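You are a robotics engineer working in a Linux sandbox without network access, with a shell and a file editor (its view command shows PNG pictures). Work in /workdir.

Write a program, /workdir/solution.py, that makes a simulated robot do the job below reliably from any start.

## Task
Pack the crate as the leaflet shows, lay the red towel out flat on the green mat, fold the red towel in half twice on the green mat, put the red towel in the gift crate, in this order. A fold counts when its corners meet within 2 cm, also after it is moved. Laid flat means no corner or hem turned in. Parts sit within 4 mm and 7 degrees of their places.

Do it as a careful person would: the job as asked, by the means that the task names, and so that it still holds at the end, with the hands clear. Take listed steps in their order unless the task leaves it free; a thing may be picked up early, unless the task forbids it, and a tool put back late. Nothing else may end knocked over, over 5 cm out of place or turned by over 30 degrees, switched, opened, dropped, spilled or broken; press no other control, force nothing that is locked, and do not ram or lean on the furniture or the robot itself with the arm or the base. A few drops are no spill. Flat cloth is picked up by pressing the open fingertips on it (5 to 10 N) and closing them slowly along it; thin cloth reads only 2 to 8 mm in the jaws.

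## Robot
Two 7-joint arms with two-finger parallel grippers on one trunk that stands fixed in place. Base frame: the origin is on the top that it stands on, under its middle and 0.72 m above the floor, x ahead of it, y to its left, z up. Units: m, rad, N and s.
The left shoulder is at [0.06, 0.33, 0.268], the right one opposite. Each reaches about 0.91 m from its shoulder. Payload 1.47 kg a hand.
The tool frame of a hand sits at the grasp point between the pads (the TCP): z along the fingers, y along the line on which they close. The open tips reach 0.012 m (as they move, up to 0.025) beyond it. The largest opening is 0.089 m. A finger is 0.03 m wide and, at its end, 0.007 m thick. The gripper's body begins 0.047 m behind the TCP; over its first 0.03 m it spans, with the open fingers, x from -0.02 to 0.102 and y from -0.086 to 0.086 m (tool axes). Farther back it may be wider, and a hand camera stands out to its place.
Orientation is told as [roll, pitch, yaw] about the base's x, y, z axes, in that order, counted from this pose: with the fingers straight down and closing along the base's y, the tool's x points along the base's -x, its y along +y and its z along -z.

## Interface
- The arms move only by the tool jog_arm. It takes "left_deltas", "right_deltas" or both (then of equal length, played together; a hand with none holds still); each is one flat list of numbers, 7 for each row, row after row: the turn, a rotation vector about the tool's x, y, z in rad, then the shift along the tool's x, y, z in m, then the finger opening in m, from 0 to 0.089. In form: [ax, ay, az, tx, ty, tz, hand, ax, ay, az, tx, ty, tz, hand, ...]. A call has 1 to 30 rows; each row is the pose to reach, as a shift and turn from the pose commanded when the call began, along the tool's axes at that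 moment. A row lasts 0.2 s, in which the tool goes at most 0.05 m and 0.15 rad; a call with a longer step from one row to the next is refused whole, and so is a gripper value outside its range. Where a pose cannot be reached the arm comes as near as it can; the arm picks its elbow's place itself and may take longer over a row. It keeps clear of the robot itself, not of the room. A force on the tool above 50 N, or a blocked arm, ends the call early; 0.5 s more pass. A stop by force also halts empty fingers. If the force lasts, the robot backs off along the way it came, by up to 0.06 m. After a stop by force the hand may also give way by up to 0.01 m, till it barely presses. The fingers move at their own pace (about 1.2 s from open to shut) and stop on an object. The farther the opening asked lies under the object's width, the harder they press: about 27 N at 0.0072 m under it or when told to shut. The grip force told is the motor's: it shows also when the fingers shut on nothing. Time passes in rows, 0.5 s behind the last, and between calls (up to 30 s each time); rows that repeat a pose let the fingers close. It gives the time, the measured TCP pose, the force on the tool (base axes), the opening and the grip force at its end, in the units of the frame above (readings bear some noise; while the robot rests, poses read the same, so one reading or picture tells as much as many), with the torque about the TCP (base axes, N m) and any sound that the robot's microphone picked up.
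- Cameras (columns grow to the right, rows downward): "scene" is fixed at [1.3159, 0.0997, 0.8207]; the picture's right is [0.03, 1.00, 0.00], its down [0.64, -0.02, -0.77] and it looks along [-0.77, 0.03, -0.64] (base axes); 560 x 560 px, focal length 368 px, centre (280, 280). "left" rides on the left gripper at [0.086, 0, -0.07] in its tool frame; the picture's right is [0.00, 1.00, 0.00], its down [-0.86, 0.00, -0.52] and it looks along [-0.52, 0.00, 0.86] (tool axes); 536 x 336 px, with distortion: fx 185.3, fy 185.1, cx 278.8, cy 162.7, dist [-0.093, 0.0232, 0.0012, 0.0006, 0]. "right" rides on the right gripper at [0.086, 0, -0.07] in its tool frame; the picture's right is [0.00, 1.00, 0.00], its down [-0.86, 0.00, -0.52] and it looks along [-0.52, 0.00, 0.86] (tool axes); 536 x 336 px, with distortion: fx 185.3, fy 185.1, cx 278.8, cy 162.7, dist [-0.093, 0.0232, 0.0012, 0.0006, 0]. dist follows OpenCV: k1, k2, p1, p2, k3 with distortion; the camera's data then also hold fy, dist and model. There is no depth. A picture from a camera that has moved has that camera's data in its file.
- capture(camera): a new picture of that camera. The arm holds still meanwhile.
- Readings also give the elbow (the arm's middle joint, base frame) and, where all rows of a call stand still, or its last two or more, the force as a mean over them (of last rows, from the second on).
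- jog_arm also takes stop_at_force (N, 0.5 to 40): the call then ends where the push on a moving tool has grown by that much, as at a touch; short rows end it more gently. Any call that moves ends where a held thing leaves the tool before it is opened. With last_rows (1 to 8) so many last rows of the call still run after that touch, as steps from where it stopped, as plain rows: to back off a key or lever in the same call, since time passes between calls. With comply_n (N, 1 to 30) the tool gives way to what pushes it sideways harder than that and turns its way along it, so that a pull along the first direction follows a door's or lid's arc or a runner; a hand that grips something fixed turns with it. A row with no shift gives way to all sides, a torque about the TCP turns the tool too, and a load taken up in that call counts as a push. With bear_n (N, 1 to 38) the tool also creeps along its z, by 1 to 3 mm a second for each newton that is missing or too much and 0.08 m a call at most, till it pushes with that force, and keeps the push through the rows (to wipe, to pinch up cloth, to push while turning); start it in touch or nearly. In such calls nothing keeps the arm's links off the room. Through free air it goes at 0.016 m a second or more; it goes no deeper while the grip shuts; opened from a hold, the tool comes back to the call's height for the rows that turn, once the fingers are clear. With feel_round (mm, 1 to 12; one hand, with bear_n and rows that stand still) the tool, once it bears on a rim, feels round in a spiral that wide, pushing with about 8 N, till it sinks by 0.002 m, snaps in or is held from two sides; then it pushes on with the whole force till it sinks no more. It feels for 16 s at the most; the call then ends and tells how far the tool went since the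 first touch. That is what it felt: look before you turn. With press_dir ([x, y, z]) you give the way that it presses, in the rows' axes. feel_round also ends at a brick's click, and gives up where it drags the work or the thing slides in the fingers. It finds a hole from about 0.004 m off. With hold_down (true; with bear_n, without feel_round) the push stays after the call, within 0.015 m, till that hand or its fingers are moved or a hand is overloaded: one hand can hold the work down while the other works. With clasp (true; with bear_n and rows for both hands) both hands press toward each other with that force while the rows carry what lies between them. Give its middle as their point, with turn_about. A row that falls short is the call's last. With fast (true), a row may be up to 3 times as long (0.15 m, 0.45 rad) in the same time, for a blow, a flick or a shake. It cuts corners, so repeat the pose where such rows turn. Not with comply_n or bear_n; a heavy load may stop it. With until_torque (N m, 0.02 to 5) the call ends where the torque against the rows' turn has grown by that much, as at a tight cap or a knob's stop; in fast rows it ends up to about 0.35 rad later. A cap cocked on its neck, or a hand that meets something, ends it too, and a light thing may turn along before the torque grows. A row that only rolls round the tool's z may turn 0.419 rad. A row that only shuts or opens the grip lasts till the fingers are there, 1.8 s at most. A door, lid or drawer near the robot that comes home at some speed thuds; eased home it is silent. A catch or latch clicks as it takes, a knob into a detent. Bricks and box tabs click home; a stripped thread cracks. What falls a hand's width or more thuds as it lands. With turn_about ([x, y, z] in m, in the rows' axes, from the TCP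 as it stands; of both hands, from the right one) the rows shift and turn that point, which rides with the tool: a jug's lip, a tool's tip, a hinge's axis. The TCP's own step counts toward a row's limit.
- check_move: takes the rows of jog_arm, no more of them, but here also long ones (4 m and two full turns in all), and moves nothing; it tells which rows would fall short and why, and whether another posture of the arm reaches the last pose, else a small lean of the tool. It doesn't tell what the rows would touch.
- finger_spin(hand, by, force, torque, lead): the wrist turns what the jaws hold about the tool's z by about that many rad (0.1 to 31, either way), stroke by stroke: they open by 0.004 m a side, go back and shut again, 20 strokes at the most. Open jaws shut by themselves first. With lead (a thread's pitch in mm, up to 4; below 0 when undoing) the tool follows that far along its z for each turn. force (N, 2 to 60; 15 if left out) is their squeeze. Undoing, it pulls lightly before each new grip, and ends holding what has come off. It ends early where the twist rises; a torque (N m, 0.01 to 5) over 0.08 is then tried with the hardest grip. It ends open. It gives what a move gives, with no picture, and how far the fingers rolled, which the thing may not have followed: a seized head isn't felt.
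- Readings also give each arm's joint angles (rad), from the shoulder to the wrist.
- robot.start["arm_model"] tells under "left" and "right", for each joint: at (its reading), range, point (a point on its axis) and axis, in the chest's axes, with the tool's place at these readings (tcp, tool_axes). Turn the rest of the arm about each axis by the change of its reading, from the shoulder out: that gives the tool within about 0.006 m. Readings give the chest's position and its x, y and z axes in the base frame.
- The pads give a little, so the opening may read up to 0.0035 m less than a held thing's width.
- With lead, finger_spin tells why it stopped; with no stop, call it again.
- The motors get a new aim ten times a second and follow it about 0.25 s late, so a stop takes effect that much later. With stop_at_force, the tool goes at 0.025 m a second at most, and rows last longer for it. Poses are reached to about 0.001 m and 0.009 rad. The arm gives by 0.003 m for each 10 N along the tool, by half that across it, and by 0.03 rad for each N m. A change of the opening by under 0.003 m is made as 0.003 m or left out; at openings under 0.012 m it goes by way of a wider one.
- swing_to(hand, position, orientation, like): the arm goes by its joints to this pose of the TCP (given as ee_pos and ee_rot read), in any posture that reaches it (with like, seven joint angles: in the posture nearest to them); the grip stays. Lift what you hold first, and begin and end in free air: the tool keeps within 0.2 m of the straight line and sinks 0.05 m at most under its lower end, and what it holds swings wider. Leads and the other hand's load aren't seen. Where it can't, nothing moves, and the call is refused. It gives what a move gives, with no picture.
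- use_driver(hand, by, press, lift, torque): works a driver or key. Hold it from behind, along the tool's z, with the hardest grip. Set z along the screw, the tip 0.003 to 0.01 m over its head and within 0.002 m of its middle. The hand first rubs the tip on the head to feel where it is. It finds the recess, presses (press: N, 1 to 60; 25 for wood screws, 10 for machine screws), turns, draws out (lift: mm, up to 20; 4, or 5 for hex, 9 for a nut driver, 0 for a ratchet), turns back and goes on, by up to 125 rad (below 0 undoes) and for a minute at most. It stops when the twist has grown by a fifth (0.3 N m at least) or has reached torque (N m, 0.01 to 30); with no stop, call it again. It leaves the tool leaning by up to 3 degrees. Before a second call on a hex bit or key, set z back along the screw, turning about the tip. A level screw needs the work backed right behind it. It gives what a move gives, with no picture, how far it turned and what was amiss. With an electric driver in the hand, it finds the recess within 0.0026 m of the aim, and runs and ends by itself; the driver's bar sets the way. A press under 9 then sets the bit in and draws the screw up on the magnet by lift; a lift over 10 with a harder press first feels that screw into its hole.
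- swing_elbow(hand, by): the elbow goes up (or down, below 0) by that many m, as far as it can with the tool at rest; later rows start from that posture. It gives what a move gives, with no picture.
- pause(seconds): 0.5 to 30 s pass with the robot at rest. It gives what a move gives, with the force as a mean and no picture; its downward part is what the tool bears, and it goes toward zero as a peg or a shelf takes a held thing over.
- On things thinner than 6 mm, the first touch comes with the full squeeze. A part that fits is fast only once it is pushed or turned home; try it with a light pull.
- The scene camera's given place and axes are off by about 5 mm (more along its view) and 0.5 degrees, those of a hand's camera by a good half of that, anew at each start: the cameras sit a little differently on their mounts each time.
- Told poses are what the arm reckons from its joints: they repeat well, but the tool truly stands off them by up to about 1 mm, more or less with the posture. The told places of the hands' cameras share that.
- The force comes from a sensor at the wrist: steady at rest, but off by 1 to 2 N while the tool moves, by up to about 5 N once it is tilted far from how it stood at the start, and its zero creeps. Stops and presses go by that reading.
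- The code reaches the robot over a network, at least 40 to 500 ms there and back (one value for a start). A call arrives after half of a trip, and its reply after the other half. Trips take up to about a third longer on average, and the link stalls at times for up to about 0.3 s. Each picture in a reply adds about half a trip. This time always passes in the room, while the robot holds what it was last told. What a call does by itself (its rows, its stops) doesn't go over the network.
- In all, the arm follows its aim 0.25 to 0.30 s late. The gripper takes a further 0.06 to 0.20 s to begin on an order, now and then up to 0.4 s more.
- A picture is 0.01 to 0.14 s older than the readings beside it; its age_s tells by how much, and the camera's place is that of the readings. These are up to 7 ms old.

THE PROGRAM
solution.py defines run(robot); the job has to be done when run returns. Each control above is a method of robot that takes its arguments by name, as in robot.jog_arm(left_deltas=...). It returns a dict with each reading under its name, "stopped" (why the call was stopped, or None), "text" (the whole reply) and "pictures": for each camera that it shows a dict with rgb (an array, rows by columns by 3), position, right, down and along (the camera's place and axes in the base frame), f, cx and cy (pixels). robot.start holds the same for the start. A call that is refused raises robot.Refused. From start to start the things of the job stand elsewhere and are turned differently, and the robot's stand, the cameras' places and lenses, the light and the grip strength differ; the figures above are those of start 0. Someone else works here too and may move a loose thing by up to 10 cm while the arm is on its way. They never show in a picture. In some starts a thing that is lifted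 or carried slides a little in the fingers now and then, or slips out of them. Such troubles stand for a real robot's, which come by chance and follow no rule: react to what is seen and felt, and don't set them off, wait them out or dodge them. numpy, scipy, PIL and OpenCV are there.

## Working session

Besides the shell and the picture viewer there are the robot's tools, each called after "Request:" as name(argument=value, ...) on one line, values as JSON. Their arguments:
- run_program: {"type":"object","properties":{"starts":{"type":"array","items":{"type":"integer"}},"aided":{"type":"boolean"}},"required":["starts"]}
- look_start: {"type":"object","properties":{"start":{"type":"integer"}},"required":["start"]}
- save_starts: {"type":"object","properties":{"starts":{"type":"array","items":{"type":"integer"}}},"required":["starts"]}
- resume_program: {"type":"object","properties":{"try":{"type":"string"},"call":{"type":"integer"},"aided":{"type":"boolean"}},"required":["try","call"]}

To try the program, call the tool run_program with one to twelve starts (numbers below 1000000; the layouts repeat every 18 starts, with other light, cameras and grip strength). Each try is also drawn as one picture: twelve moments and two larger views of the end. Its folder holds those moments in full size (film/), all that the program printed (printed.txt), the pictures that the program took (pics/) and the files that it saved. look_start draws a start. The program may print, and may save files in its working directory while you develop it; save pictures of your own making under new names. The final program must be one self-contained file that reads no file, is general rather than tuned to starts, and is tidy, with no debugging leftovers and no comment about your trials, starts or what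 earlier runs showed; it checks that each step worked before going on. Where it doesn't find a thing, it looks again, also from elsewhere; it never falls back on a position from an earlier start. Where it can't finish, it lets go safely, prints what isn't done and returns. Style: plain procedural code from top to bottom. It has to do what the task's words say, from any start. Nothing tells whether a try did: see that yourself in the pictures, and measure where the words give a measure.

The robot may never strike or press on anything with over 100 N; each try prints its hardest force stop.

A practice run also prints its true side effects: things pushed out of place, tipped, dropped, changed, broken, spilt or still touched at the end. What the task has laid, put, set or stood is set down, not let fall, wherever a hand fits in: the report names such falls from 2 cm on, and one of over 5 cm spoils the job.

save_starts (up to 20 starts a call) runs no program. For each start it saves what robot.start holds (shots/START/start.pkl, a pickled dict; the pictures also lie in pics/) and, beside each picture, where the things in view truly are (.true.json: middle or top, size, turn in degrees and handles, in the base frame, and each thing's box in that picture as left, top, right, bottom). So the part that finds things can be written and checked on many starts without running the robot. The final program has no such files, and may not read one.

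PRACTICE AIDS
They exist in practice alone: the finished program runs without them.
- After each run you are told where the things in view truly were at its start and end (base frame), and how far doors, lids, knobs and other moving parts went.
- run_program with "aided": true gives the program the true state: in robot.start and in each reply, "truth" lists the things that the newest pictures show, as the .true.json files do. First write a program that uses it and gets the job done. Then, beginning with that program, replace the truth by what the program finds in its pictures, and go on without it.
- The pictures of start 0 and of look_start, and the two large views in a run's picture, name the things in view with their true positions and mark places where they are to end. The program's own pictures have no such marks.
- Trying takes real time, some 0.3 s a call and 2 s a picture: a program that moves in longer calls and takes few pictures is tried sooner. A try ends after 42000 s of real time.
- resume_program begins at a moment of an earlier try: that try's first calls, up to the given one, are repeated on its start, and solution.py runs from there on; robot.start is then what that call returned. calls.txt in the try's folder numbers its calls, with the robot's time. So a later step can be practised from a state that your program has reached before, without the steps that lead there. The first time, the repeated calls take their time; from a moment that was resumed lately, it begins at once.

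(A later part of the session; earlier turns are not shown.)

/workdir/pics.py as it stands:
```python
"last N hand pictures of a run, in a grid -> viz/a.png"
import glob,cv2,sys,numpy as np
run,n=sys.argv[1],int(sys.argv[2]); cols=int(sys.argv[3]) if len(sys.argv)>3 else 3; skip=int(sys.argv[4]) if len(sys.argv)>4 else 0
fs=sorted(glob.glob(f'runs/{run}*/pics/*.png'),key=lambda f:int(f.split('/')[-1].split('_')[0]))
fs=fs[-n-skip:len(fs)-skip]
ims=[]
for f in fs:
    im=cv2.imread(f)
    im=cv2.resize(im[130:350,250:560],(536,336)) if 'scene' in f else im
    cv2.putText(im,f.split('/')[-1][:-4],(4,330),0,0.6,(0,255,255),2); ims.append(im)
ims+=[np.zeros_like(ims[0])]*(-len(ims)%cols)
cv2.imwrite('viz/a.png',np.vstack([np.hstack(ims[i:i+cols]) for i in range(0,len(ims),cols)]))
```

```bash
cd /workdir && cat solution.py && wc -l src/*.py && cat src/f_fold.py
```

```text
import sys; sys.path.insert(0,'/workdir')
from dev.h import *
@guarded
def run(robot):
    r=resumed(robot); f=M(-0.105,0.016),np.array([U,V]),np.array([0.1979,0.2755])
    stow(*fold_again(*f))
  264 src/a_motion.py
  206 src/b_vision.py
  130 src/c_things.py
  283 src/d_pack.py
  585 src/e_towel.py
  160 src/f_fold.py
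 1628 total
# ---------------------------------------------------------------- folding it and putting it away

def drape(direction, path):
    """Lifts the line that the hands hold, so that the two halves hang together, and trails them down.

    The hands turn till their line has that direction. Each step of the path gives the place of its
    middle on the mat, how each hand leans, and the speed.
    """
    held = {hand: aim(hand) for hand in HANDS}
    half = at_height(held["left"][0] - held["right"][0], 0) / 2
    twist = turn(wrap(heading(direction) - heading(half)) * UP)
    for number, (middle, leans, step) in enumerate(path):
        carry({hand: (on_mat(*middle) + side * twist @ half, turn(np.cross(lean, UP)) @ twist @ held[hand][1])
               for hand, side, lean in zip(HANDS, (1, -1), leans)}, step)
        if number == 1:
            state["now"] = state["robot"].pause(seconds=1.5)
            note("hangs", corners())
    let_go(width=0.028)
    stand_by("right")


def measure_fold(size, direction):
    """The frame of the folded towel; too large an outline tells that its corners have not met."""
    cells, cloth, _ = towel_map(-0.1)
    frame = middle, _, sides = frame_of(cells, cloth, direction)
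    note("folded", mm(middle), sides - size, round(cloth.sum() * MAP_CELL ** 2 / sides.prod(), 3), spread())
    if np.abs(sides - size).max() > 0.03:
        raise Trouble("the corners of the fold do not meet")
    return frame


def fold_once(middle, axes, sides):
    """Folds the short hems onto each other; they end toward the left."""
    for hand, side in zip(HANDS, (1, -1)):
        pinch(hand, middle + side * (sides[1] / 2 - 0.025) * axes[1], axes[1], 0.042)
    aside, ahead = (NO_LEAN, way(0.6, 0)), (way(-0.3, 0),) * 2      # the right wrist keeps off the left arm
    drape(way(0, 1), (((-0.01, 0.026, 0.12), (NO_LEAN, way(0.3, 0)), 0.03), ((0.0, 0.026, 0.24), aside, 0.03),
                      ((0.02, 0.026, 0.22), aside, 0.03), ((-0.03, 0.026, 0.17), (NO_LEAN, way(0.4, 0)), 0.015),
                      ((-0.18, 0.026, 0.04), ahead, 0.02)))
    return measure_fold(TOWEL / (2, 1), way(1, 0))


def draw_back(place, out, far):
    """Presses the open fingertips on the top layer and slides it that far against the way out."""
    approach("left", at_height(place, 0.06), reaching("left", at_height(place, 0.03), -out), 0.08)
    touch_mat("left", tip_length(0.08))
    start = aim("left")
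    end = (start[0] - far * out, start[1])
    play({"left": [start] * 2 + line(start, end, 0.003) + [end] * 2}, bear_n=4.0)
    rise("left", 0.07)
    note("drawn", corners())


def hem_near(place, out):
    """Where the towel ends on the line through a place, as the left hand sees it from close by."""
    cells = grid(place, 0.05, MAP_CELL) + (MAT_TOP + 0.001) * UP
    beyond, aside = np.moveaxis((cells - place) @ np.c_[out, np.cross(UP, out)], -1, 0)
    band = (np.abs(aside) < 0.02) & (np.abs(beyond) < 0.015)
    return place + (cloth_on(look("left"), cells)[band].mean() - 0.5) * 0.03 * out


def mat_shows(place):
    picture = look("left")
    return np.median(sample(contrast(picture, "green"), project(picture, grid(place, 0.004, MAP_CELL)))) > 3


def pinch_open_end(middle, axes, sides):
    """Fingers only pick up the layer that they touch, so they lean onto a bared strip of the lower one."""
    out = axes[0]
    hem, lean = middle + sides[0] / 2 * out, -LEAN * out
    for far in DRAWS:
        draw_back(middle - 0.025 * out, out, far)
        travel("left", at_height(hem + 0.03 * out, 0.07), tool_axes(heading(out), lean), 0.07, 0.045)
        seen = hem_near(hem, out)
        note("hem", mm(hem), mm(seen))
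        hem = seen
        gather("left", hem - (0.003 + 0.015 * np.cos(LEAN)) * out, -out, 0.045, lean=lean)
        rise("left", 0.07)
        note("tent", corners())
        if holds_cloth("left") and mat_shows(corner_of(middle, axes, sides - (0.03, 0.016))):
            return
        note("top only", corners())
        move("left", at_height(aim("left")[0], 0.035))
        let_go(["left"], 0.045)
        note("released", corners())
    raise Trouble("the lower layer was not caught")


DRAWS, LEAN = (0.011, 0.006, 0.006), 0.9


def corner_of(middle, axes, sides):
    """The near left corner of a rectangle."""
    return middle + (sides[0] * axes[0] - sides[1] * axes[1]) / 2


def fold_again(middle, axes, sides):
    """Folds the long hems onto each other; the four corners end on the far left."""
    pinch_open_end(middle, axes, sides)
    pinch("right", middle + (0.006 - sides[0] / 2) * axes[0], axes[0], 0.05)
    end, forth = np.array([-0.035, 0.0]), np.array([0.82, -0.57])
    drape(way(0.57, 0.82), [((*(end - far * forth), z), (NO_LEAN, lean * way(*forth)), step) for far, z, lean, step in (
        (0.11, 0.14, 0.0, 0.03), (0.17, 0.19, 0.0, 0.03), (0.175, 0.16, 0.0, 0.03), (0.1, 0.115, 0.0, 0.015),
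        (0.02, 0.04, 0.15, 0.02), (0.0, 0.038, 0.25, 0.01))])
    return measure_fold(TOWEL / 2, way(0.57, 0.82))


def take_by_corners(corner, axes):
    """Pins the four layers with one finger, while the other, on the mat, pushes their hems up against it."""
    pin = corner - 0.019 * axes[0] - 0.048 * axes[1]
    upright = reaching("left", at_height(pin, 0.03), -axes[0], level=True)

    def row(width, z):
        hand_axes = turn(np.cross(UP, axes[1]) * STACK / (width + 0.007)) @ upright
        outward = hand_axes[:, 1] * np.sign(hand_axes[:, 1] @ axes[1])
        return at_height(pin, z) + width / 2 * outward - tip_length(width) * hand_axes[:, 2], hand_axes, width

    approach("left", *row(0.053, 0.05))
    touch_mat("left", tip_length(0.053) + 0.003)
    z = 0.05 + aim("left")[0][2] - row(0.053, 0.05)[0][2]
    note("touched", z, corners())
    play({"left": [row(0.053, z)] * 4}, bear_n=PRESS); note(wrench("left") @ np.c_[axes[0], axes[1], UP])
    z = 0.05 + aim("left")[0][2] - row(0.053, 0.05)[0][2]
    play({"left": [row(width, z) for width in (0.053, *np.linspace(0.053, 0.018, 10), 0.018)]}, bear_n=PRESS)
    shot("left"); note(wrench("left") @ np.c_[axes[0], axes[1], UP])
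    rise("left", aim("left")[0][2] + 0.005)
    shut_on_cloth("left")
    note("held", opening("left"), grip_force("left"), corners(), spread())
    return pin, upright


STACK = 0.0048


def stow(middle, axes, sides):
    """Carries the folded towel by its four corners and trails it down into the crate's large compartment."""
    centre = at_height(shifted(state["crate"], 0, (SIDE_GROOVES_Y + HALF_DEPTH) / 2), 0)
    twist = turn((state["crate"][2] - heading(axes[0])) * UP)
    tip = sides @ axes / 2
    pin, hand_axes = take_by_corners(middle + tip, axes)
    length = 2 * norm(tip)
    carry({"left": (at_height(middle - 0.4 * tip, length + 0.06), hand_axes)}, 0.02)
    shot("left")
    start, hand_axes = centre - 1.08 * twist @ tip, twist @ hand_axes
    travel("left", at_height(start, length + 0.07), hand_axes, 0.0)
    state["now"] = state["robot"].pause(seconds=1.0)
    shot()
    carry({"left": (at_height(start, length), hand_axes)}, 0.015)
    end, forth = centre + twist @ (pin - middle + 0.012 * axes[1]), twist @ axes[1]
    carry({"left": (at_height(end, 0.055), hand_axes)}, 0.012)
    carry({"left": (at_height(end + 0.008 * forth, 0.04), turn(np.cross(UP, forth) * 0.35) @ hand_axes)}, 0.01)
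    shot(); note(spread())
    let_go(["left"], 0.03)
    note("stowed", corners(), spread())
    travel("left", *viewpoint(at_height(centre, 0.2), heading(way(0, -1)), 0.3), 0.12, OPEN); look("left")
    travel("left", at_height(end + 0.008 * forth, 0.08), hand_axes, 0.09, 0.0)
    descend("left", 0.02, 3.0, step=0.003)
    rise("left", 0.09)
    note("patted", corners(), spread())
    travel("left", *viewpoint(at_height(centre, 0.2), heading(way(0, -1)), 0.3), 0.12, OPEN); look("left")
```

Request:
resume_program(try="079_start13", call=245, aided=true)

```text
start 13: the program ran to its end; ended at 604 s after 72 calls; force stops 0; side effects: none; picture: runs/091_start13/film.png
truly, at the start (base frame, m): long divider middle [0.544, 0.056, 0.031], turned -135.0 degrees; short divider middle [0.47, 0.067, 0.031], turned -135.0 degrees; short divider middle [0.428, 0.11, 0.031], turned -135.0 degrees; greeting board middle [0.527, 0.166, 0.049], turned 135.0 degrees; tea tin middle [0.661, 0.059, 0.035], turned -73.0 degrees; candle tin middle [0.694, 0.203, 0.031], turned -126.0 degrees; cocoa tin middle [0.61, 0.27, 0.033], turned -108.0 degrees; red towel middle [0.269, 0.386, 0.025], its own corners [[0.279, 0.375, 0.004], [0.181, 0.463, 0.009], [0.311, 0.311, 0.047], [0.346, 0.314, 0.004]], 20% lying open; green mat top [0.29, 0.368, 0.003], turned 135.0 degrees; gift crate leaflet middle [0.409, -0.148, 0.133], turned 136.0 degrees
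truly, at the end (base frame, m): long divider middle [0.544, 0.056, 0.031], turned -135.0 degrees; short divider middle [0.47, 0.067, 0.031], turned -135.0 degrees; short divider middle [0.428, 0.11, 0.031], turned -135.0 degrees; greeting board middle [0.527, 0.166, 0.049], turned 135.0 degrees; tea tin middle [0.661, 0.059, 0.035], turned -73.0 degrees; candle tin middle [0.694, 0.203, 0.031], turned -126.0 degrees; cocoa tin middle [0.61, 0.27, 0.033], turned -108.0 degrees; red towel middle [0.17, 0.759, -0.037], its own corners [[0.084, 0.607, 0.006], [0.173, 0.783, -0.142], [0.139, 0.838, -0.23], [0.185, 0.715, 0.034]], 18% lying open; green mat top [0.29, 0.368, 0.003], turned 135.0 degrees; gift crate top [0.064, 0.686, 0.005], turned 135.0 degrees; gift crate middle [0.032, 0.654, 0.021], turned 135.0 degrees; gift crate leaflet middle [0.409, -0.148, 0.133], turned 136.0 degrees
```

```bash
cd /workdir && grep '^#' runs/091_start13/log.txt | cut -c1-330; python pics.py 091 9
```

```text
# drawn ('(-12,151,3) (-11,153,1) (-12,-121,1) (-16,-117,13)', 0.52, 0.016)
# hem (-6,16,0) (-7,16,0)
# gathered left (-19,16,0) 0.0027 28.3
# tent ('(4,128,3) (4,129,1) (3,-98,1) (-1,-95,12)', 0.47, 0.056)
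# gathered right (-198,16,0) 0.0024 27.6
# hangs ('(-135,169,40) (-126,180,37) (-126,175,38) (-113,150,43)', 0.11, 0.188)
# map ('(-86,137,6) (-85,144,5) (-83,141,3) (-86,126,1)', 0.26, 0.026)
# folded (-78,23,0) [-0.0022  0.0042] 0.992 19
# touched 0.008115642718469401 ('(-86,137,7) (-85,144,6) (-83,141,3) (-86,126,1)', 0.26, 0.025)
# [[ 0.7535 -1.1968  5.4   ]
# towel ('(-66,128,18) (-65,129,11) (-66,125,8) (-72,116,0)', 0.24, 0.028)
# [[ 0.0931  3.5681  4.9   ]
# held 0.012 26.1 ('(-60,125,21) (-61,124,19) (-61,122,15) (-74,112,1)', 0.24, 0.032) 28
# towel ('(-71,-7,288) (-91,41,12) (-93,39,1) (-19,40,46)', 0.14, 0.295)
# towel ('(465,141,291) (489,209,-52) (558,221,-145) (462,101,49)', 0.13, 0.307)
# towel ('(281,26,21) (396,215,-119) (474,245,-191) (344,165,41)', 0.21, 0.06)
# 360
# stowed ('(311,24,3) (378,211,-143) (442,227,-231) (322,170,32)', 0.19, 0.059) 336
# patted ('(315,23,3) (376,211,-145) (439,226,-233) (320,171,31)', 0.18, 0.06) 335
```

View /workdir/viz/a.png

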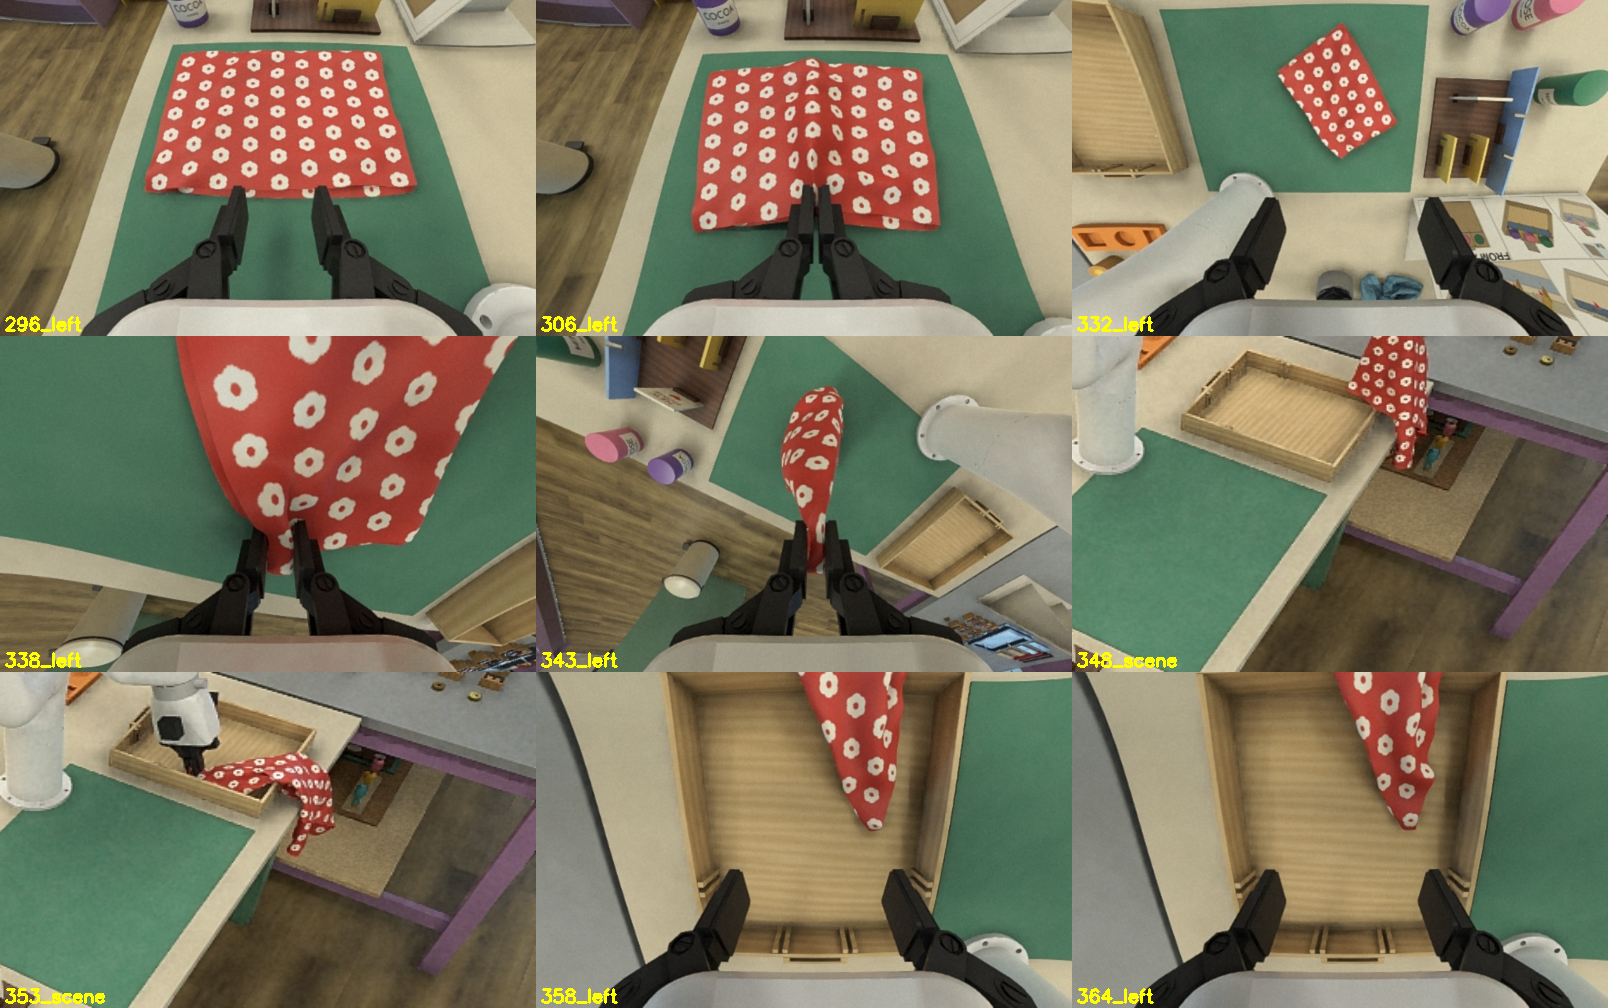

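```bash
cd /workdir && for r in 080 081 082 083 084 085 086 087 088 089 090; do d=$(ls -d runs/${r}_*); echo "== $d"; grep -E '^# (folded|held|stowed|patted|touched|straddl|kneaded|pressed)' $d/log.txt | cut -c1-200; done
```

```text
== runs/080_start13
# folded (-119,4,0) [-0.0021  0.0005] 0.993 [0.0141 0.0024 0.0054 0.0062] 51
== runs/081_start13
# folded (-109,7,0) [-0.0018 -0.0013] 0.981 [0.0071 0.0032 0.0078 0.0055] 88
== runs/082_start13
== runs/083_start13
== runs/084_start13
== runs/085_start13
== runs/086_start13
# folded (-95,35,0) [-0.0027  0.005 ] 1.0 [0.0068 0.004  0.0072 0.0038] 21
# patted ('(14,23,2) (16,1,1) (18,1,2) (11,8,15)', 0.26, 0.027) 22
# held ('(4,10,10) (8,4,20) (13,4,44) (-8,15,59)', 0.22, 0.062) 51
# stowed ('(477,10,3) (470,-1,14) (476,-6,36) (477,12,44)', 0.25, 0.048) 41
# patted ('(485,18,3) (476,1,3) (473,-4,7) (483,9,23)', 0.25, 0.034) 25
== runs/087_start13
# folded (-66,-16,0) [ 0.0012 -0.0007] 0.995 14
# held ('(-42,95,38) (-43,90,26) (-40,87,19) (-41,74,18)', 0.21, 0.062) 29
# stowed ('(292,2,18) (298,1,14) (301,1,7) (320,6,3)', 0.24, 0.041) 32
# patted ('(296,-7,4) (300,-6,3) (299,-2,3) (325,0,3)', 0.25, 0.031) 31
== runs/088_start13
== runs/089_start13
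# folded (-69,-10,0) [-0.0017  0.0035] 0.993 15
# held ('(-45,102,50) (-45,98,24) (-41,96,23) (-40,86,11)', 0.22, 0.057) 43
# stowed ('(275,-1,30) (286,-7,3) (293,-6,8) (296,16,3)', 0.24, 0.039) 38
# patted ('(270,1,5) (280,-11,3) (295,-9,4) (294,17,3)', 0.26, 0.029) 32
== runs/090_start13
# folded (-80,22,0) [-0.0032 -0.0008] 0.993 16
# touched 0.008800000000000002 ('(-86,136,6) (-86,140,4) (-82,137,3) (-81,126,1)', 0.26, 0.032)
# held 0.0112 25.4 ('(-83,131,6) (-86,140,6) (-82,137,4) (-81,126,1)', 0.25, 0.03) 16
# stowed ('(322,30,21) (414,133,3) (376,146,3) (309,30,3)', 0.21, 0.054) 147
```

```bash
cd /workdir && cat src/a_motion.py
```

```text
"""Packs the gift crate, lays the towel flat, folds it twice and puts it into the crate."""
from itertools import product

import cv2
import numpy as np
from scipy import ndimage
from scipy.optimize import least_squares
from scipy.spatial.transform import Rotation
from scipy.special import expit

UP = np.array([0.0, 0.0, 1.0])
DOWN_POSE = np.diag([-1.0, 1.0, -1.0])      # tool axes at roll = pitch = yaw = 0
CAMERA_AT = np.array([0.086, 0.0, -0.07])   # hand camera, in the tool frame
CAMERA_AXES = np.array([[0, 1, 0], [-0.8558, 0, -0.5173], [-0.5173, 0, 0.8558]]).T
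HANDS = ("left", "right")
OPEN = 0.089
WRIST = 0.247          # how far the wrist lies behind the grasp point
SAFE_HEIGHT = 0.34     # of a hand that passes over the leaflet

state = {}      # the robot, its last readings, the openings asked and what was found so far


class Trouble(Exception):
    """A step could not be finished."""


# ---------------------------------------------------------------- geometry

def turn(vector):
    return cv2.Rodrigues(np.asarray(vector, float))[0]


def turn_between(a, b):
    """Rotation vector, in base axes, that takes the axes a to the axes b."""
    return Rotation.from_matrix(b @ a.T).as_rotvec()


def along(angle):
    return np.array([np.cos(angle), np.sin(angle), 0.0])


def heading(vector):
    return np.arctan2(vector[1], vector[0])


def norm(vector):
    return float(np.linalg.norm(vector))


def unit(vector):
    return vector / max(norm(vector), 1e-9)


def wrap(angle, period=2 * np.pi):
    return (angle + period / 2) % period - period / 2


def at_height(point, z):
    return np.array([point[0], point[1], z])


def tool_axes(yaw, lean=(0, 0, 0)):
    """Fingers down at that yaw, then tipped toward the level vector lean by its length."""
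    return turn(np.cross(lean, UP)) @ turn(yaw * UP) @ DOWN_POSE


def yaw_and_lean(axes):
    fingers = axes[:, 2]
    lean = unit(at_height(fingers, 0)) * np.arccos(np.clip(-fingers[2], -1, 1))
    return heading(-(turn(np.cross(UP, lean)) @ axes)[:, 0]), lean


# ---------------------------------------------------------------- moving the arms

def pose(hand):
    now = state["now"]
    axes = Rotation.from_euler("xyz", now[hand + "_ee_rot"]).as_matrix() @ DOWN_POSE
    return np.array(now[hand + "_ee_pos"]), axes


def aim(hand):
    return state["aim"].get(hand) or pose(hand)


def opening(hand):
    return state["now"][hand + "_gripper_width"]


def grip_force(hand):
    return state["now"][hand + "_grip_force"]


def force(hand):
    return np.array(state["now"][hand + "_force"])


def wrench(hand):
    return np.array([state["now"][hand + "_force"], state["now"][hand + "_ft_torque"]])


def shoulder(hand):
    return state["shoulder"][hand]


def wrist_reach(hand, place, axes):
    return norm(place - WRIST * axes[:, 2] - shoulder(hand))


def cramped(hand, place, axes):
    """Whether a pose brings the wrist so near the shoulder that the elbow has to swing down."""
    return wrist_reach(hand, place, axes) < 0.2


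def deltas(hand, rows):
    """Rows of (place, axes, opening) in the form that the arm takes; turns may pass half a round."""
    (here, axes), flat, last = aim(hand), [], np.zeros(3)
    for place, row_axes, width in rows:
        twist = axes.T @ turn_between(axes, row_axes)
        last = min(twist, twist - 2 * np.pi * unit(twist), key=lambda other: norm(other - last))
        flat += [*last, *(axes.T @ (place - here)), width]
    return {hand + "_deltas": [float(value) for value in flat]}


def play(paths, **options):
    """Runs rows of (place, axes[, opening]) for one or both hands; tells whether it was stopped."""
    if any(cramped(hand, *row[:2]) and not cramped(hand, *aim(hand)) for hand in paths for row in paths[hand]):
        raise Trouble("a hand would come too near its own base")
    count = max(len(rows) for rows in paths.values())
    for first in range(0, count, 30):
        orders = {}
        for hand, rows in paths.items():
            part = []
            for row in (rows + rows[-1:] * count)[first:min(first + 30, count)]:
                if len(row) > 2:
                    state["asked"][hand] = row[2]
                part.append((*row[:2], state["asked"][hand]))
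            orders.update(deltas(hand, part))
            state["aim"][hand] = part[-1][:2]
        state["now"] = state["robot"].jog_arm(**orders, **options)
        for hand in paths:
            follow_aim(hand, bool(state["now"]["stopped"] or "bear_n" in options))
        if state["now"]["stopped"] or "out of reach" in state["now"]["text"]:
            return True
    return False


def follow_aim(hand, lost):
    """Keeps track of the commanded pose, which the readings only show in coarse steps."""
    (place, axes), (true_place, true_axes) = aim(hand), pose(hand)
    shift, twist = true_place - place, turn_between(axes, true_axes)
    lost = lost or norm(shift) > 0.01 or norm(twist) > 0.06
    share = 1.0 if lost else 0.2 if norm(force(hand)) < 1.5 else 0.0
    state["aim"][hand] = place + share * shift, turn(share * twist) @ axes


def line(start, end, step=0.04, count=None):
    shift, twist = end[0] - start[0], turn_between(start[1], end[1])
    count = count or int(max(norm(shift) / step, norm(twist) / 0.13)) + 1
    return [(start[0] + shift * k / count, turn(twist * k / count) @ start[1])
            for k in range(1, count + 1)]


def polar(hand, place, axes):
    """A pose about the shoulder. The yaw is counted so that the last joint never meets its stop."""
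    out = place - shoulder(hand)
    bearing = heading(out)
    yaw, lean = yaw_and_lean(axes)
    return np.r_[norm(out[:2]), bearing, place[2], (yaw - bearing) % (2 * np.pi),
                 (turn(-bearing * UP) @ lean)[:2]]


def arc(hand, start, end, step=0.04):
    """Rows that lead round the arm's own base instead of past it."""
    a, b = polar(hand, *start), polar(hand, *end)
    wrist = np.pi - state["sense"][hand] * state["now"][hand + "_joint angles"][6]
    a[3] = wrist + wrap(a[3] - wrist)
    for count in range(1, 300):
        rows = []
        for k in range(count + 1):
            reach, bearing, z, yaw, lean_x, lean_y = a + (b - a) * k / count
            rows.append((at_height(shoulder(hand) + reach * along(bearing), z),
                         tool_axes(yaw + bearing, turn(bearing * UP) @ [lean_x, lean_y, 0])))
        if all(norm(q[0] - p[0]) < step and norm(turn_between(p[1], q[1])) < 0.13
               for p, q in zip(rows, rows[1:])):
            return rows[1:]


def move(hand, place, axes=None, width=None, step=0.04, **options):
    if width is not None:
        state["asked"][hand] = width
    start = aim(hand)
    return play({hand: line(start, (place, start[1] if axes is None else axes), step)}, **options)


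def travel(hand, place, axes, height, width=None):
    """Up to a clear height, round the base, and down to the place."""
    if width is not None:
        state["asked"][hand] = width
    mend_posture(hand)
    start = aim(hand)
    lifted = (at_height(start[0], max(height, start[0][2])), start[1])
    above = (at_height(place, max(height, place[2])), axes)
    rows = line(start, lifted) if height > start[0][2] + 0.002 else []
    rows += arc(hand, lifted, above)
    rows += line(above, (place, axes)) if above[0][2] > place[2] + 0.002 else []
    if play({hand: rows}):
        raise Trouble(f"the {hand} arm could not go where it was sent")
    raise_elbow(hand)


def descend(hand, z, touch, step=0.005):
    """Straight down to z, or till the push has grown by touch; tells whether it met something."""
    place, axes = aim(hand)
    touched = move(hand, at_height(place, z), step=step, stop_at_force=touch)
    if touched:
        place, axes = line((place, axes), pose(hand), count=2)[0]
        state["aim"][hand] = at_height(place, pose(hand)[0][2]), axes
    return touched


def rise(hand, z):
    move(hand, at_height(aim(hand)[0], max(z, aim(hand)[0][2])))


def set_fingers(hand, width):
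    play({hand: [(*aim(hand), width)]})


def can_reach(hand, place, axes):
    rows = arc(hand, aim(hand), (at_height(place, max(place[2], 0.15)), axes))
    rows = rows[::-1][::len(rows) // 10 + 1][::-1] + [(place, axes)]
    orders = deltas(hand, [(*row, state["asked"][hand]) for row in rows])
    return "short" not in state["robot"].check_move(**orders)["text"]


def wrist_turn(hand, place, yaw):
    """How far a yaw at that place turns the wrist from the middle of its range."""
    return abs(wrap(yaw - heading(place - shoulder(hand)) - np.pi))


def raise_elbow(hand):
    """Brings an elbow that has swung out sideways back over the line from shoulder to wrist."""
    place, axes = pose(hand)
    sideways = np.cross(UP, unit(at_height(place - WRIST * axes[:, 2] - shoulder(hand), 0)))
    if abs((np.array(state["now"][hand + "_elbow"]) - shoulder(hand)) @ sideways) > 0.06:
        state["now"] = state["robot"].swing_elbow(hand=hand, by=0.3)
        follow_aim(hand, True)


def mend_posture(hand):
    """Turns back an upper arm that has swung round its shoulder: from there the elbow would sink."""
    if abs(state["now"][hand + "_joint angles"][2]) < np.pi / 2:
        return
    out = at_height(aim(hand)[0] - shoulder(hand), 0)
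    rise(hand, 0.2)
    move(hand, aim(hand)[0] + max(0.0, 0.34 - norm(out)) * unit(out))
    now, joints = state["now"], state["now"][hand + "_joint angles"]
    like = [float(state["sense"][hand] * heading(out)), 0.0, 0.0, joints[3], 0.0, joints[5], joints[6]]
    try:
        state["now"] = state["robot"].swing_to(hand=hand, position=list(now[hand + "_ee_pos"]),
                                               orientation=list(now[hand + "_ee_rot"]), like=like)
    except state["robot"].Refused:
        return
    follow_aim(hand, True)
```

```bash
cd /workdir && cat src/e_towel.py | sed -n 1,260p; for r in 086 087 089; do ls runs/${r}_start13/pics | tail -12 | tr '\n' ' '; echo; done; ls bak/085; grep -n "def stow" -A45 bak/085/f_fold.py 2>/dev/null | head -5
```

```text
# ---------------------------------------------------------------- seeing the towel

TOWEL = np.array([0.395, 0.275])
PITCH = 0.028           # of the flowers in a row; the rows run along the long hems
MAP_CELL = 0.002


def way(u, v):
    """A level vector: u along the mat toward the robot's left, v across it away from the robot."""
    return u * along(state["mat"][2]) + v * along(state["mat"][2] - np.pi / 2)


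def on_mat(u, v, z=0.0):
    return at_height(state["mat"], MAT_TOP + z) + way(u, v)


def disc(radius):
    return cv2.getStructuringElement(cv2.MORPH_ELLIPSE, (2 * radius + 1,) * 2)


def largest_part(mask):
    parts, count = ndimage.label(mask)
    return parts == 1 + np.argmax(np.bincount(parts.ravel(), minlength=2)[1:])


def cloth_on(picture, points):
    """Which points of a grid with 2 mm between them the towel covers, its white flowers included."""
    hue, saturation, value = np.moveaxis(picture["hsv"], -1, 0)
    red = coloured(picture, "red") & picture["free"]
    pale = (saturation < 0.45) & (value > 0.55) & ~coloured(picture, "green") & picture["free"]
    red, pale = np.moveaxis(sample(np.dstack([red, pale]), project(picture, points)) > 0.5, -1, 0)
    red = cv2.morphologyEx(red.astype(np.uint8), cv2.MORPH_OPEN, disc(1))
    parts, count = ndimage.label(cv2.morphologyEx(pale.astype(np.uint8), cv2.MORPH_OPEN, disc(2)))
    flowers = (np.bincount(parts.ravel()) < 200)[parts]
    cloth = cv2.morphologyEx(red | flowers, cv2.MORPH_CLOSE, disc(5))
    return ndimage.binary_fill_holes(largest_part(cloth & cv2.dilate(red, disc(7))))


def towel_map(aside=0.0):
    """A grid on the table, the towel's part of it and the picture, taken by the left hand from above."""
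    centre = on_mat(0, 0.02)
    eye = at_height(centre, 0.36) + way(aside, 0)
    make_room("left", eye)
    travel("left", *viewpoint(eye, heading(way(0, -1)), 0.2), 0.2, OPEN)
    cells, picture = grid(centre, 0.4, MAP_CELL) + (MAT_TOP + 0.002) * UP, look("left")
    cloth = cloth_on(picture, cells)
    if cloth.sum() * MAP_CELL ** 2 < 0.005:
        raise Trouble("the towel is not in sight")
    note("map", corners())
    return cells, cloth, picture


def right_angles(cells, cloth):
    """The points where the outline is like a flat corner, each with the way into the cloth and its misfit."""
    offsets = grid((0, 0), 0.032, MAP_CELL)
    apart = np.linalg.norm(offsets, axis=-1)
    ways, misfits = [along(angle) for angle in np.radians(np.arange(0, 360, 6))], []
    for inward in ways:
        wedge = expit((offsets @ inward - np.abs(offsets @ np.cross(UP, inward))) / 0.0007)
        weights = (apart < 0.033) / (apart + 0.012)
        wrong = cv2.filter2D(cloth.astype(np.float32), -1, weights * (1 - 2 * wedge)) + (weights * wedge).sum()
        misfits.append(wrong / (weights * wedge).sum())
    least, which = np.min(misfits, 0), np.argmin(misfits, 0)
    tips = (least < 0.35) & (least == ndimage.minimum_filter(least, 21))
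    return [(tip, ways[number], misfit) for tip, number, misfit in zip(cells[tips], which[tips], least[tips])]


def flowers_on(cells, cloth, picture):
    rgb = sample(picture["rgb"], project(picture, cells))
    pale = rgb[..., 1] / (rgb[..., 0] + 10)
    low, high = np.percentile(pale[cloth], [25, 97])
    pale = np.clip((pale - low) / (high - low), 0, 1) * cloth
    blobs = ndimage.gaussian_filter(pale, 2.0) - ndimage.gaussian_filter(pale, 4.0)
    tops = (blobs == ndimage.maximum_filter(blobs, footprint=disc(5))) & (blobs > 0.12)
    weights = np.maximum(blobs, 0)[..., None] ** 2
    sums = cv2.filter2D(np.dstack([cells * weights, weights]), -1, disc(3) * 1.0)[tops]
    return sums[:, :3] / sums[:, 3:]


def row_share(flowers, start, end, across):
    """The share of a line beside which a row of flowers lies open to view, as along an uncovered long hem."""
    spots = (flowers - start) @ np.c_[unit(end - start), across]
    spots = spots[(spots[:, 1] > -0.02) & (spots[:, 1] < 0.055)]
    gaps = spots[None] - spots[:, None]
    linked = (np.abs(np.linalg.norm(gaps, axis=-1) - PITCH) < 0.0025) & (gaps[..., 0] > 0.86 * PITCH)
    beyond = np.arange(0.02, norm(end - start) - 0.02, 0.005)[:, None] - spots[linked.any(1), 0]
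    return ((beyond > 0) & (beyond < PITCH)).any(1).mean()


def height_at(place, pictures):
    """The height at which both pictures show the same pattern, for what the first shows at a place."""
    eye = camera(pictures[0])[0]
    heights = np.arange(0, 0.08, 0.003)
    patch = (grid(place, 0.018, MAP_CELL) + place[2] * UP).reshape(-1, 3)
    patches = eye + (1 - heights / eye[2])[:, None, None] * (patch - eye)
    reds = [sample(cv2.GaussianBlur(coloured(picture, "red") * 1.0, (0, 0), 1.0), project(picture, patches))
            for picture in pictures]
    return heights[np.argmin(((reds[0] - reds[1]) ** 2).sum(1))]


def frame_of(cells, cloth, direction=None):
    """The middle of the least rectangle round the towel, its axes (the first near u or direction) and its sides."""
    near = state["mat"][2] if direction is None else heading(direction)
    middle, sides, angle = cv2.minAreaRect(cells[cloth][:, :2].astype(np.float32))
    yaw = near + wrap(np.radians(angle) - near, np.pi / 2)
    axes = np.array([along(yaw), along(yaw - np.pi / 2)])
    spread = cells[cloth] @ axes.T
    low, high = np.percentile(spread, [1.5, 98.5], axis=0)
    return at_height((low + high) / 2 @ axes, MAT_TOP), axes, (high - low) / 0.97


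# ---------------------------------------------------------------- taking hold of it

PRESS = 6.5
RIDGE = 0.013           # how far the fingers close while they press
TIP_DEPTH = 0.018       # of a pinch across a corner, from its tip
NO_LEAN = np.zeros(3)


def tip_length(width):
    """How far the fingertips reach beyond the grasp point at an opening."""
    return np.interp(width, [0.015, 0.03, 0.045, 0.06, 0.075, OPEN], [0.025, 0.0247, 0.0235, 0.0212, 0.0172, 0.012])


def reaching(hand, place, facing, lean=NO_LEAN, level=False):
    """Fingers down with the camera on the side of facing, tipped by lean and as the reach asks.

    With level, the reach does not lift one fingertip above the other.
    """
    out = facing if level else unit(at_height(place - shoulder(hand), 0))
    for more in sorted(np.arange(-1.3, 1.31, 0.05), key=lambda more: abs(more - 0.01)):
        axes = tool_axes(heading(-facing), lean + more * out)
        body = min((place + axes @ [x, y, -0.047])[2] for x, y in ((0, 0.086), (0, -0.086), (0.102, 0)))
        if 0.205 < wrist_reach(hand, place, axes) < (0.71 if level else 0.66) and body > 0.015:
            return axes
    raise Trouble(f"the {hand} hand cannot reach the towel")


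def can_pinch(hand, place):
    """Whether a place is in reach, and clear of the crate, the leaflet and the table's edge."""
    u, v = (place - on_mat(0, 0)) @ np.c_[way(1, 0), way(0, 1)]
    return 0.17 < norm((place - shoulder(hand))[:2]) < 0.72 and -0.25 < u < 0.205 and -0.19 < v < 0.185


def clear_away(hand):
    back_off(hand)
    if hand == "right" and aim(hand)[0][2] < SAFE_HEIGHT - 0.01:
        stand_by(hand)
    else:
        park(hand)


def make_room(hand, place):
    """Sends the other hand away if it is idle and near a place that this one is to go to."""
    other = HANDS[hand == "left"]
    if not holds_cloth(other) and norm((aim(other)[0] - place)[:2]) < 0.27:
        clear_away(other)


def approach(hand, place, axes, width):
    """Goes to a pose low over the mat; from far off, by way of the place past the leaflet."""
    make_room(hand, place)
    if hand == "right" and norm((aim(hand)[0] - on_mat(0, 0))[:2]) > 0.45:
        stand_by(hand)
    travel(hand, place, axes, 0.12, width)


def shut_on_cloth(hand):
    """Fingers that meet a thick fold stop too soon; a second bite holds it firmly."""
    set_fingers(hand, 0.0)
    if grip_force(hand) < 18:
        set_fingers(hand, opening(hand) + 0.005)
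        set_fingers(hand, 0.0)


def touch_mat(hand, tips):
    """Lowers fingertips that reach that far beyond the grasp point till they touch the cloth."""
    return descend(hand, tips + 0.015, 3.0) or descend(hand, tips - 0.008, 3.0, step=0.0015)


def gather(hand, middle, facing, span, lean=NO_LEAN, above=0.045):
    """Presses the open fingertips on the cloth to both sides of middle, and closes them along it."""
    if not can_pinch(hand, middle):
        raise Trouble(f"the {hand} hand cannot reach the towel")
    axes = reaching(hand, at_height(middle, 0.03), facing, lean, level=True)

    def row(width, z):
        return at_height(middle, z) - tip_length(width) * axes[:, 2], axes, width

    approach(hand, *row(span, above))
    touch_mat(hand, tip_length(span))
    widths = [span, span, *np.linspace(span, RIDGE, int(span / 0.006)), RIDGE]
    for _ in range(2):
        z = (aim(hand)[0] + tip_length(opening(hand)) * axes[:, 2])[2]
        play({hand: [row(width, z) for width in widths]}, bear_n=PRESS, press_dir=list(-axes[2]))
        widths = [width for width in widths if width < opening(hand) - 0.004]
        if "left the tool" not in (state["now"]["stopped"] or "") or not widths:
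            break
    rise(hand, aim(hand)[0][2] + 0.0065)     # the table's drag would hold the fingers back
    shut_on_cloth(hand)
    rise(hand, aim(hand)[0][2] + 0.01)
    note("gathered", hand, mm(middle), opening(hand), grip_force(hand))


def holds_cloth(hand):
    return state["asked"][hand] == 0 and opening(hand) > 0.0004


def pinch(hand, middle, facing, span, **options):
    for wider in (0.0, 0.012):
        gather(hand, middle, facing, min(span + wider, OPEN), **options)
        if holds_cloth(hand):
            return
    raise Trouble(f"the {hand} hand did not get hold of the towel")


def carry(goals, step=0.03):
    """Moves hands that hold the towel together, in straight lines, to their (place, axes)."""
    count = max(len(line(aim(hand), goal, step)) for hand, goal in goals.items())
    stopped = play({hand: line(aim(hand), goal, count=count) for hand, goal in goals.items()})
    if stopped or not all(map(holds_cloth, goals)):
        raise Trouble("the towel could not be carried on")
    for hand in goals:
        raise_elbow(hand)


def facing_of(hand):
    return -along(yaw_and_lean(aim(hand)[1])[0])


def overhang(axes):
    """How far the lean of a hand takes the cloth in its fingertips off the place under the grasp point."""
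    return 0.02 * (axes[:, 2] + UP)


def held_at(hand):
    return aim(hand)[0] + overhang(aim(hand)[1])


def hold_out(right, direction, length, step=0.03, facings=None):
    """Carries the towel till the right hand holds it at right and the left one that far from there.

    The hands turn with the line between them, unless they are told which way to face.
    """
    twist = turn((heading(direction) - heading(held_at("left") - held_at("right"))) * UP)
    facings, goals = facings or [twist @ facing_of(hand) for hand in HANDS], {}
    for hand, place, facing in zip(HANDS, (right + length * unit(direction), right), facings):
        axes = reaching(hand, place, facing)
        goals[hand] = place - overhang(axes), axes
    carry(goals, step)


def tighten(step=0.01):
    """Draws the hands apart till the towel pulls at them; gives the length of cloth between them."""
    direction = unit(held_at("left") - held_at("right"))
    slack = (force("right") - force("left")) @ direction / 2
    while norm(held_at("left") - held_at("right")) < norm(TOWEL):
        move("left", aim("left")[0] + step * direction)
        if not all(map(holds_cloth, HANDS)):
            break
306_left.json 306_left.png 333_left.json 333_left.png 350_scene.json 350_scene.png 352_scene.json 352_scene.png 358_left.json 358_left.png 363_left.json 363_left.png 
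306_left.json 306_left.png 332_left.json 332_left.png 347_scene.json 347_scene.png 349_scene.json 349_scene.png 356_left.json 356_left.png 362_left.json 362_left.png 
341_left.json 341_left.png 345_left.json 345_left.png 361_scene.json 361_scene.png 363_scene.json 363_scene.png 368_left.json 368_left.png 374_left.json 374_left.png 
a_motion.py
b_vision.py
c_things.py
d_pack.py
e_towel.py
f_fold.py
59:def stow(middle, axes, sides):
60-    """Carries the folded towel by its four corners and trails it down into the crate's large compartment."""
61-    centre = at_height(shifted(state["crate"], 0, (SIDE_GROOVES_Y + HALF_DEPTH) / 2), 0)
62-    twist = turn(wrap(state["crate"][2] - heading(axes[0]), np.pi) * UP)
63-    tip, inward = (sides[0] * axes[0] - sides[1] * axes[1]) / 2, unit(axes[1] - axes[0])
```

```bash
cd /workdir && sed -n 59,100p bak/085/f_fold.py; cat > /tmp/m.py <<'E'
import cv2,numpy as np
L=[('086',['333_left','350_scene','352_scene','358_left','363_left']),('087',['332_left','347_scene','349_scene','356_left','362_left']),('089',['345_left','361_scene','363_scene','368_left','374_left'])]
rows=[]
for r,ns in L:
    t=[]
    for n in ns[1:]:
        im=cv2.imread(f'/workdir/runs/{r}_start13/pics/{n}.png')
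        if 'scene' in n: im=cv2.resize(im[100:268,330:560],(460,336),interpolation=cv2.INTER_CUBIC)
        else: im=im[:,68:468]
        cv2.putText(im,r+n,(3,330),0,0.5,(0,255,255),1); t.append(im)
    rows.append(np.hstack(t))
cv2.imwrite('/workdir/viz/a.png',np.vstack(rows))
E
python /tmp/m.py
```

```text
def stow(middle, axes, sides):
    """Carries the folded towel by its four corners and trails it down into the crate's large compartment."""
    centre = at_height(shifted(state["crate"], 0, (SIDE_GROOVES_Y + HALF_DEPTH) / 2), 0)
    twist = turn(wrap(state["crate"][2] - heading(axes[0]), np.pi) * UP)
    tip, inward = (sides[0] * axes[0] - sides[1] * axes[1]) / 2, unit(axes[1] - axes[0])
    pinch("left", middle + tip + 0.028 * inward, inward, OPEN)
    hand_axes, length = aim("left")[1], 2 * norm(tip)
    carry({"left": (at_height(middle - 0.4 * tip, length + 0.06), hand_axes)}, 0.02)
    start = centre - 1.08 * twist @ tip
    travel("left", at_height(start, length + 0.07), twist @ hand_axes, 0.0)
    state["now"] = state["robot"].pause(seconds=1.0)
    carry({"left": (at_height(start, length), twist @ hand_axes)}, 0.015)
    end = centre + twist @ (tip + 0.028 * inward)
    carry({"left": (at_height(end, 0.04), twist @ hand_axes)}, 0.012)
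    let_go(["left"], 0.03)
    note("stowed", corners(), spread())
    move("left", at_height(end - 0.016 * twist @ inward, 0.09), width=0.0)
    descend("left", 0.025, 3.0, step=0.003)
    rise("left", 0.2)
    note("patted", corners(), spread())
```

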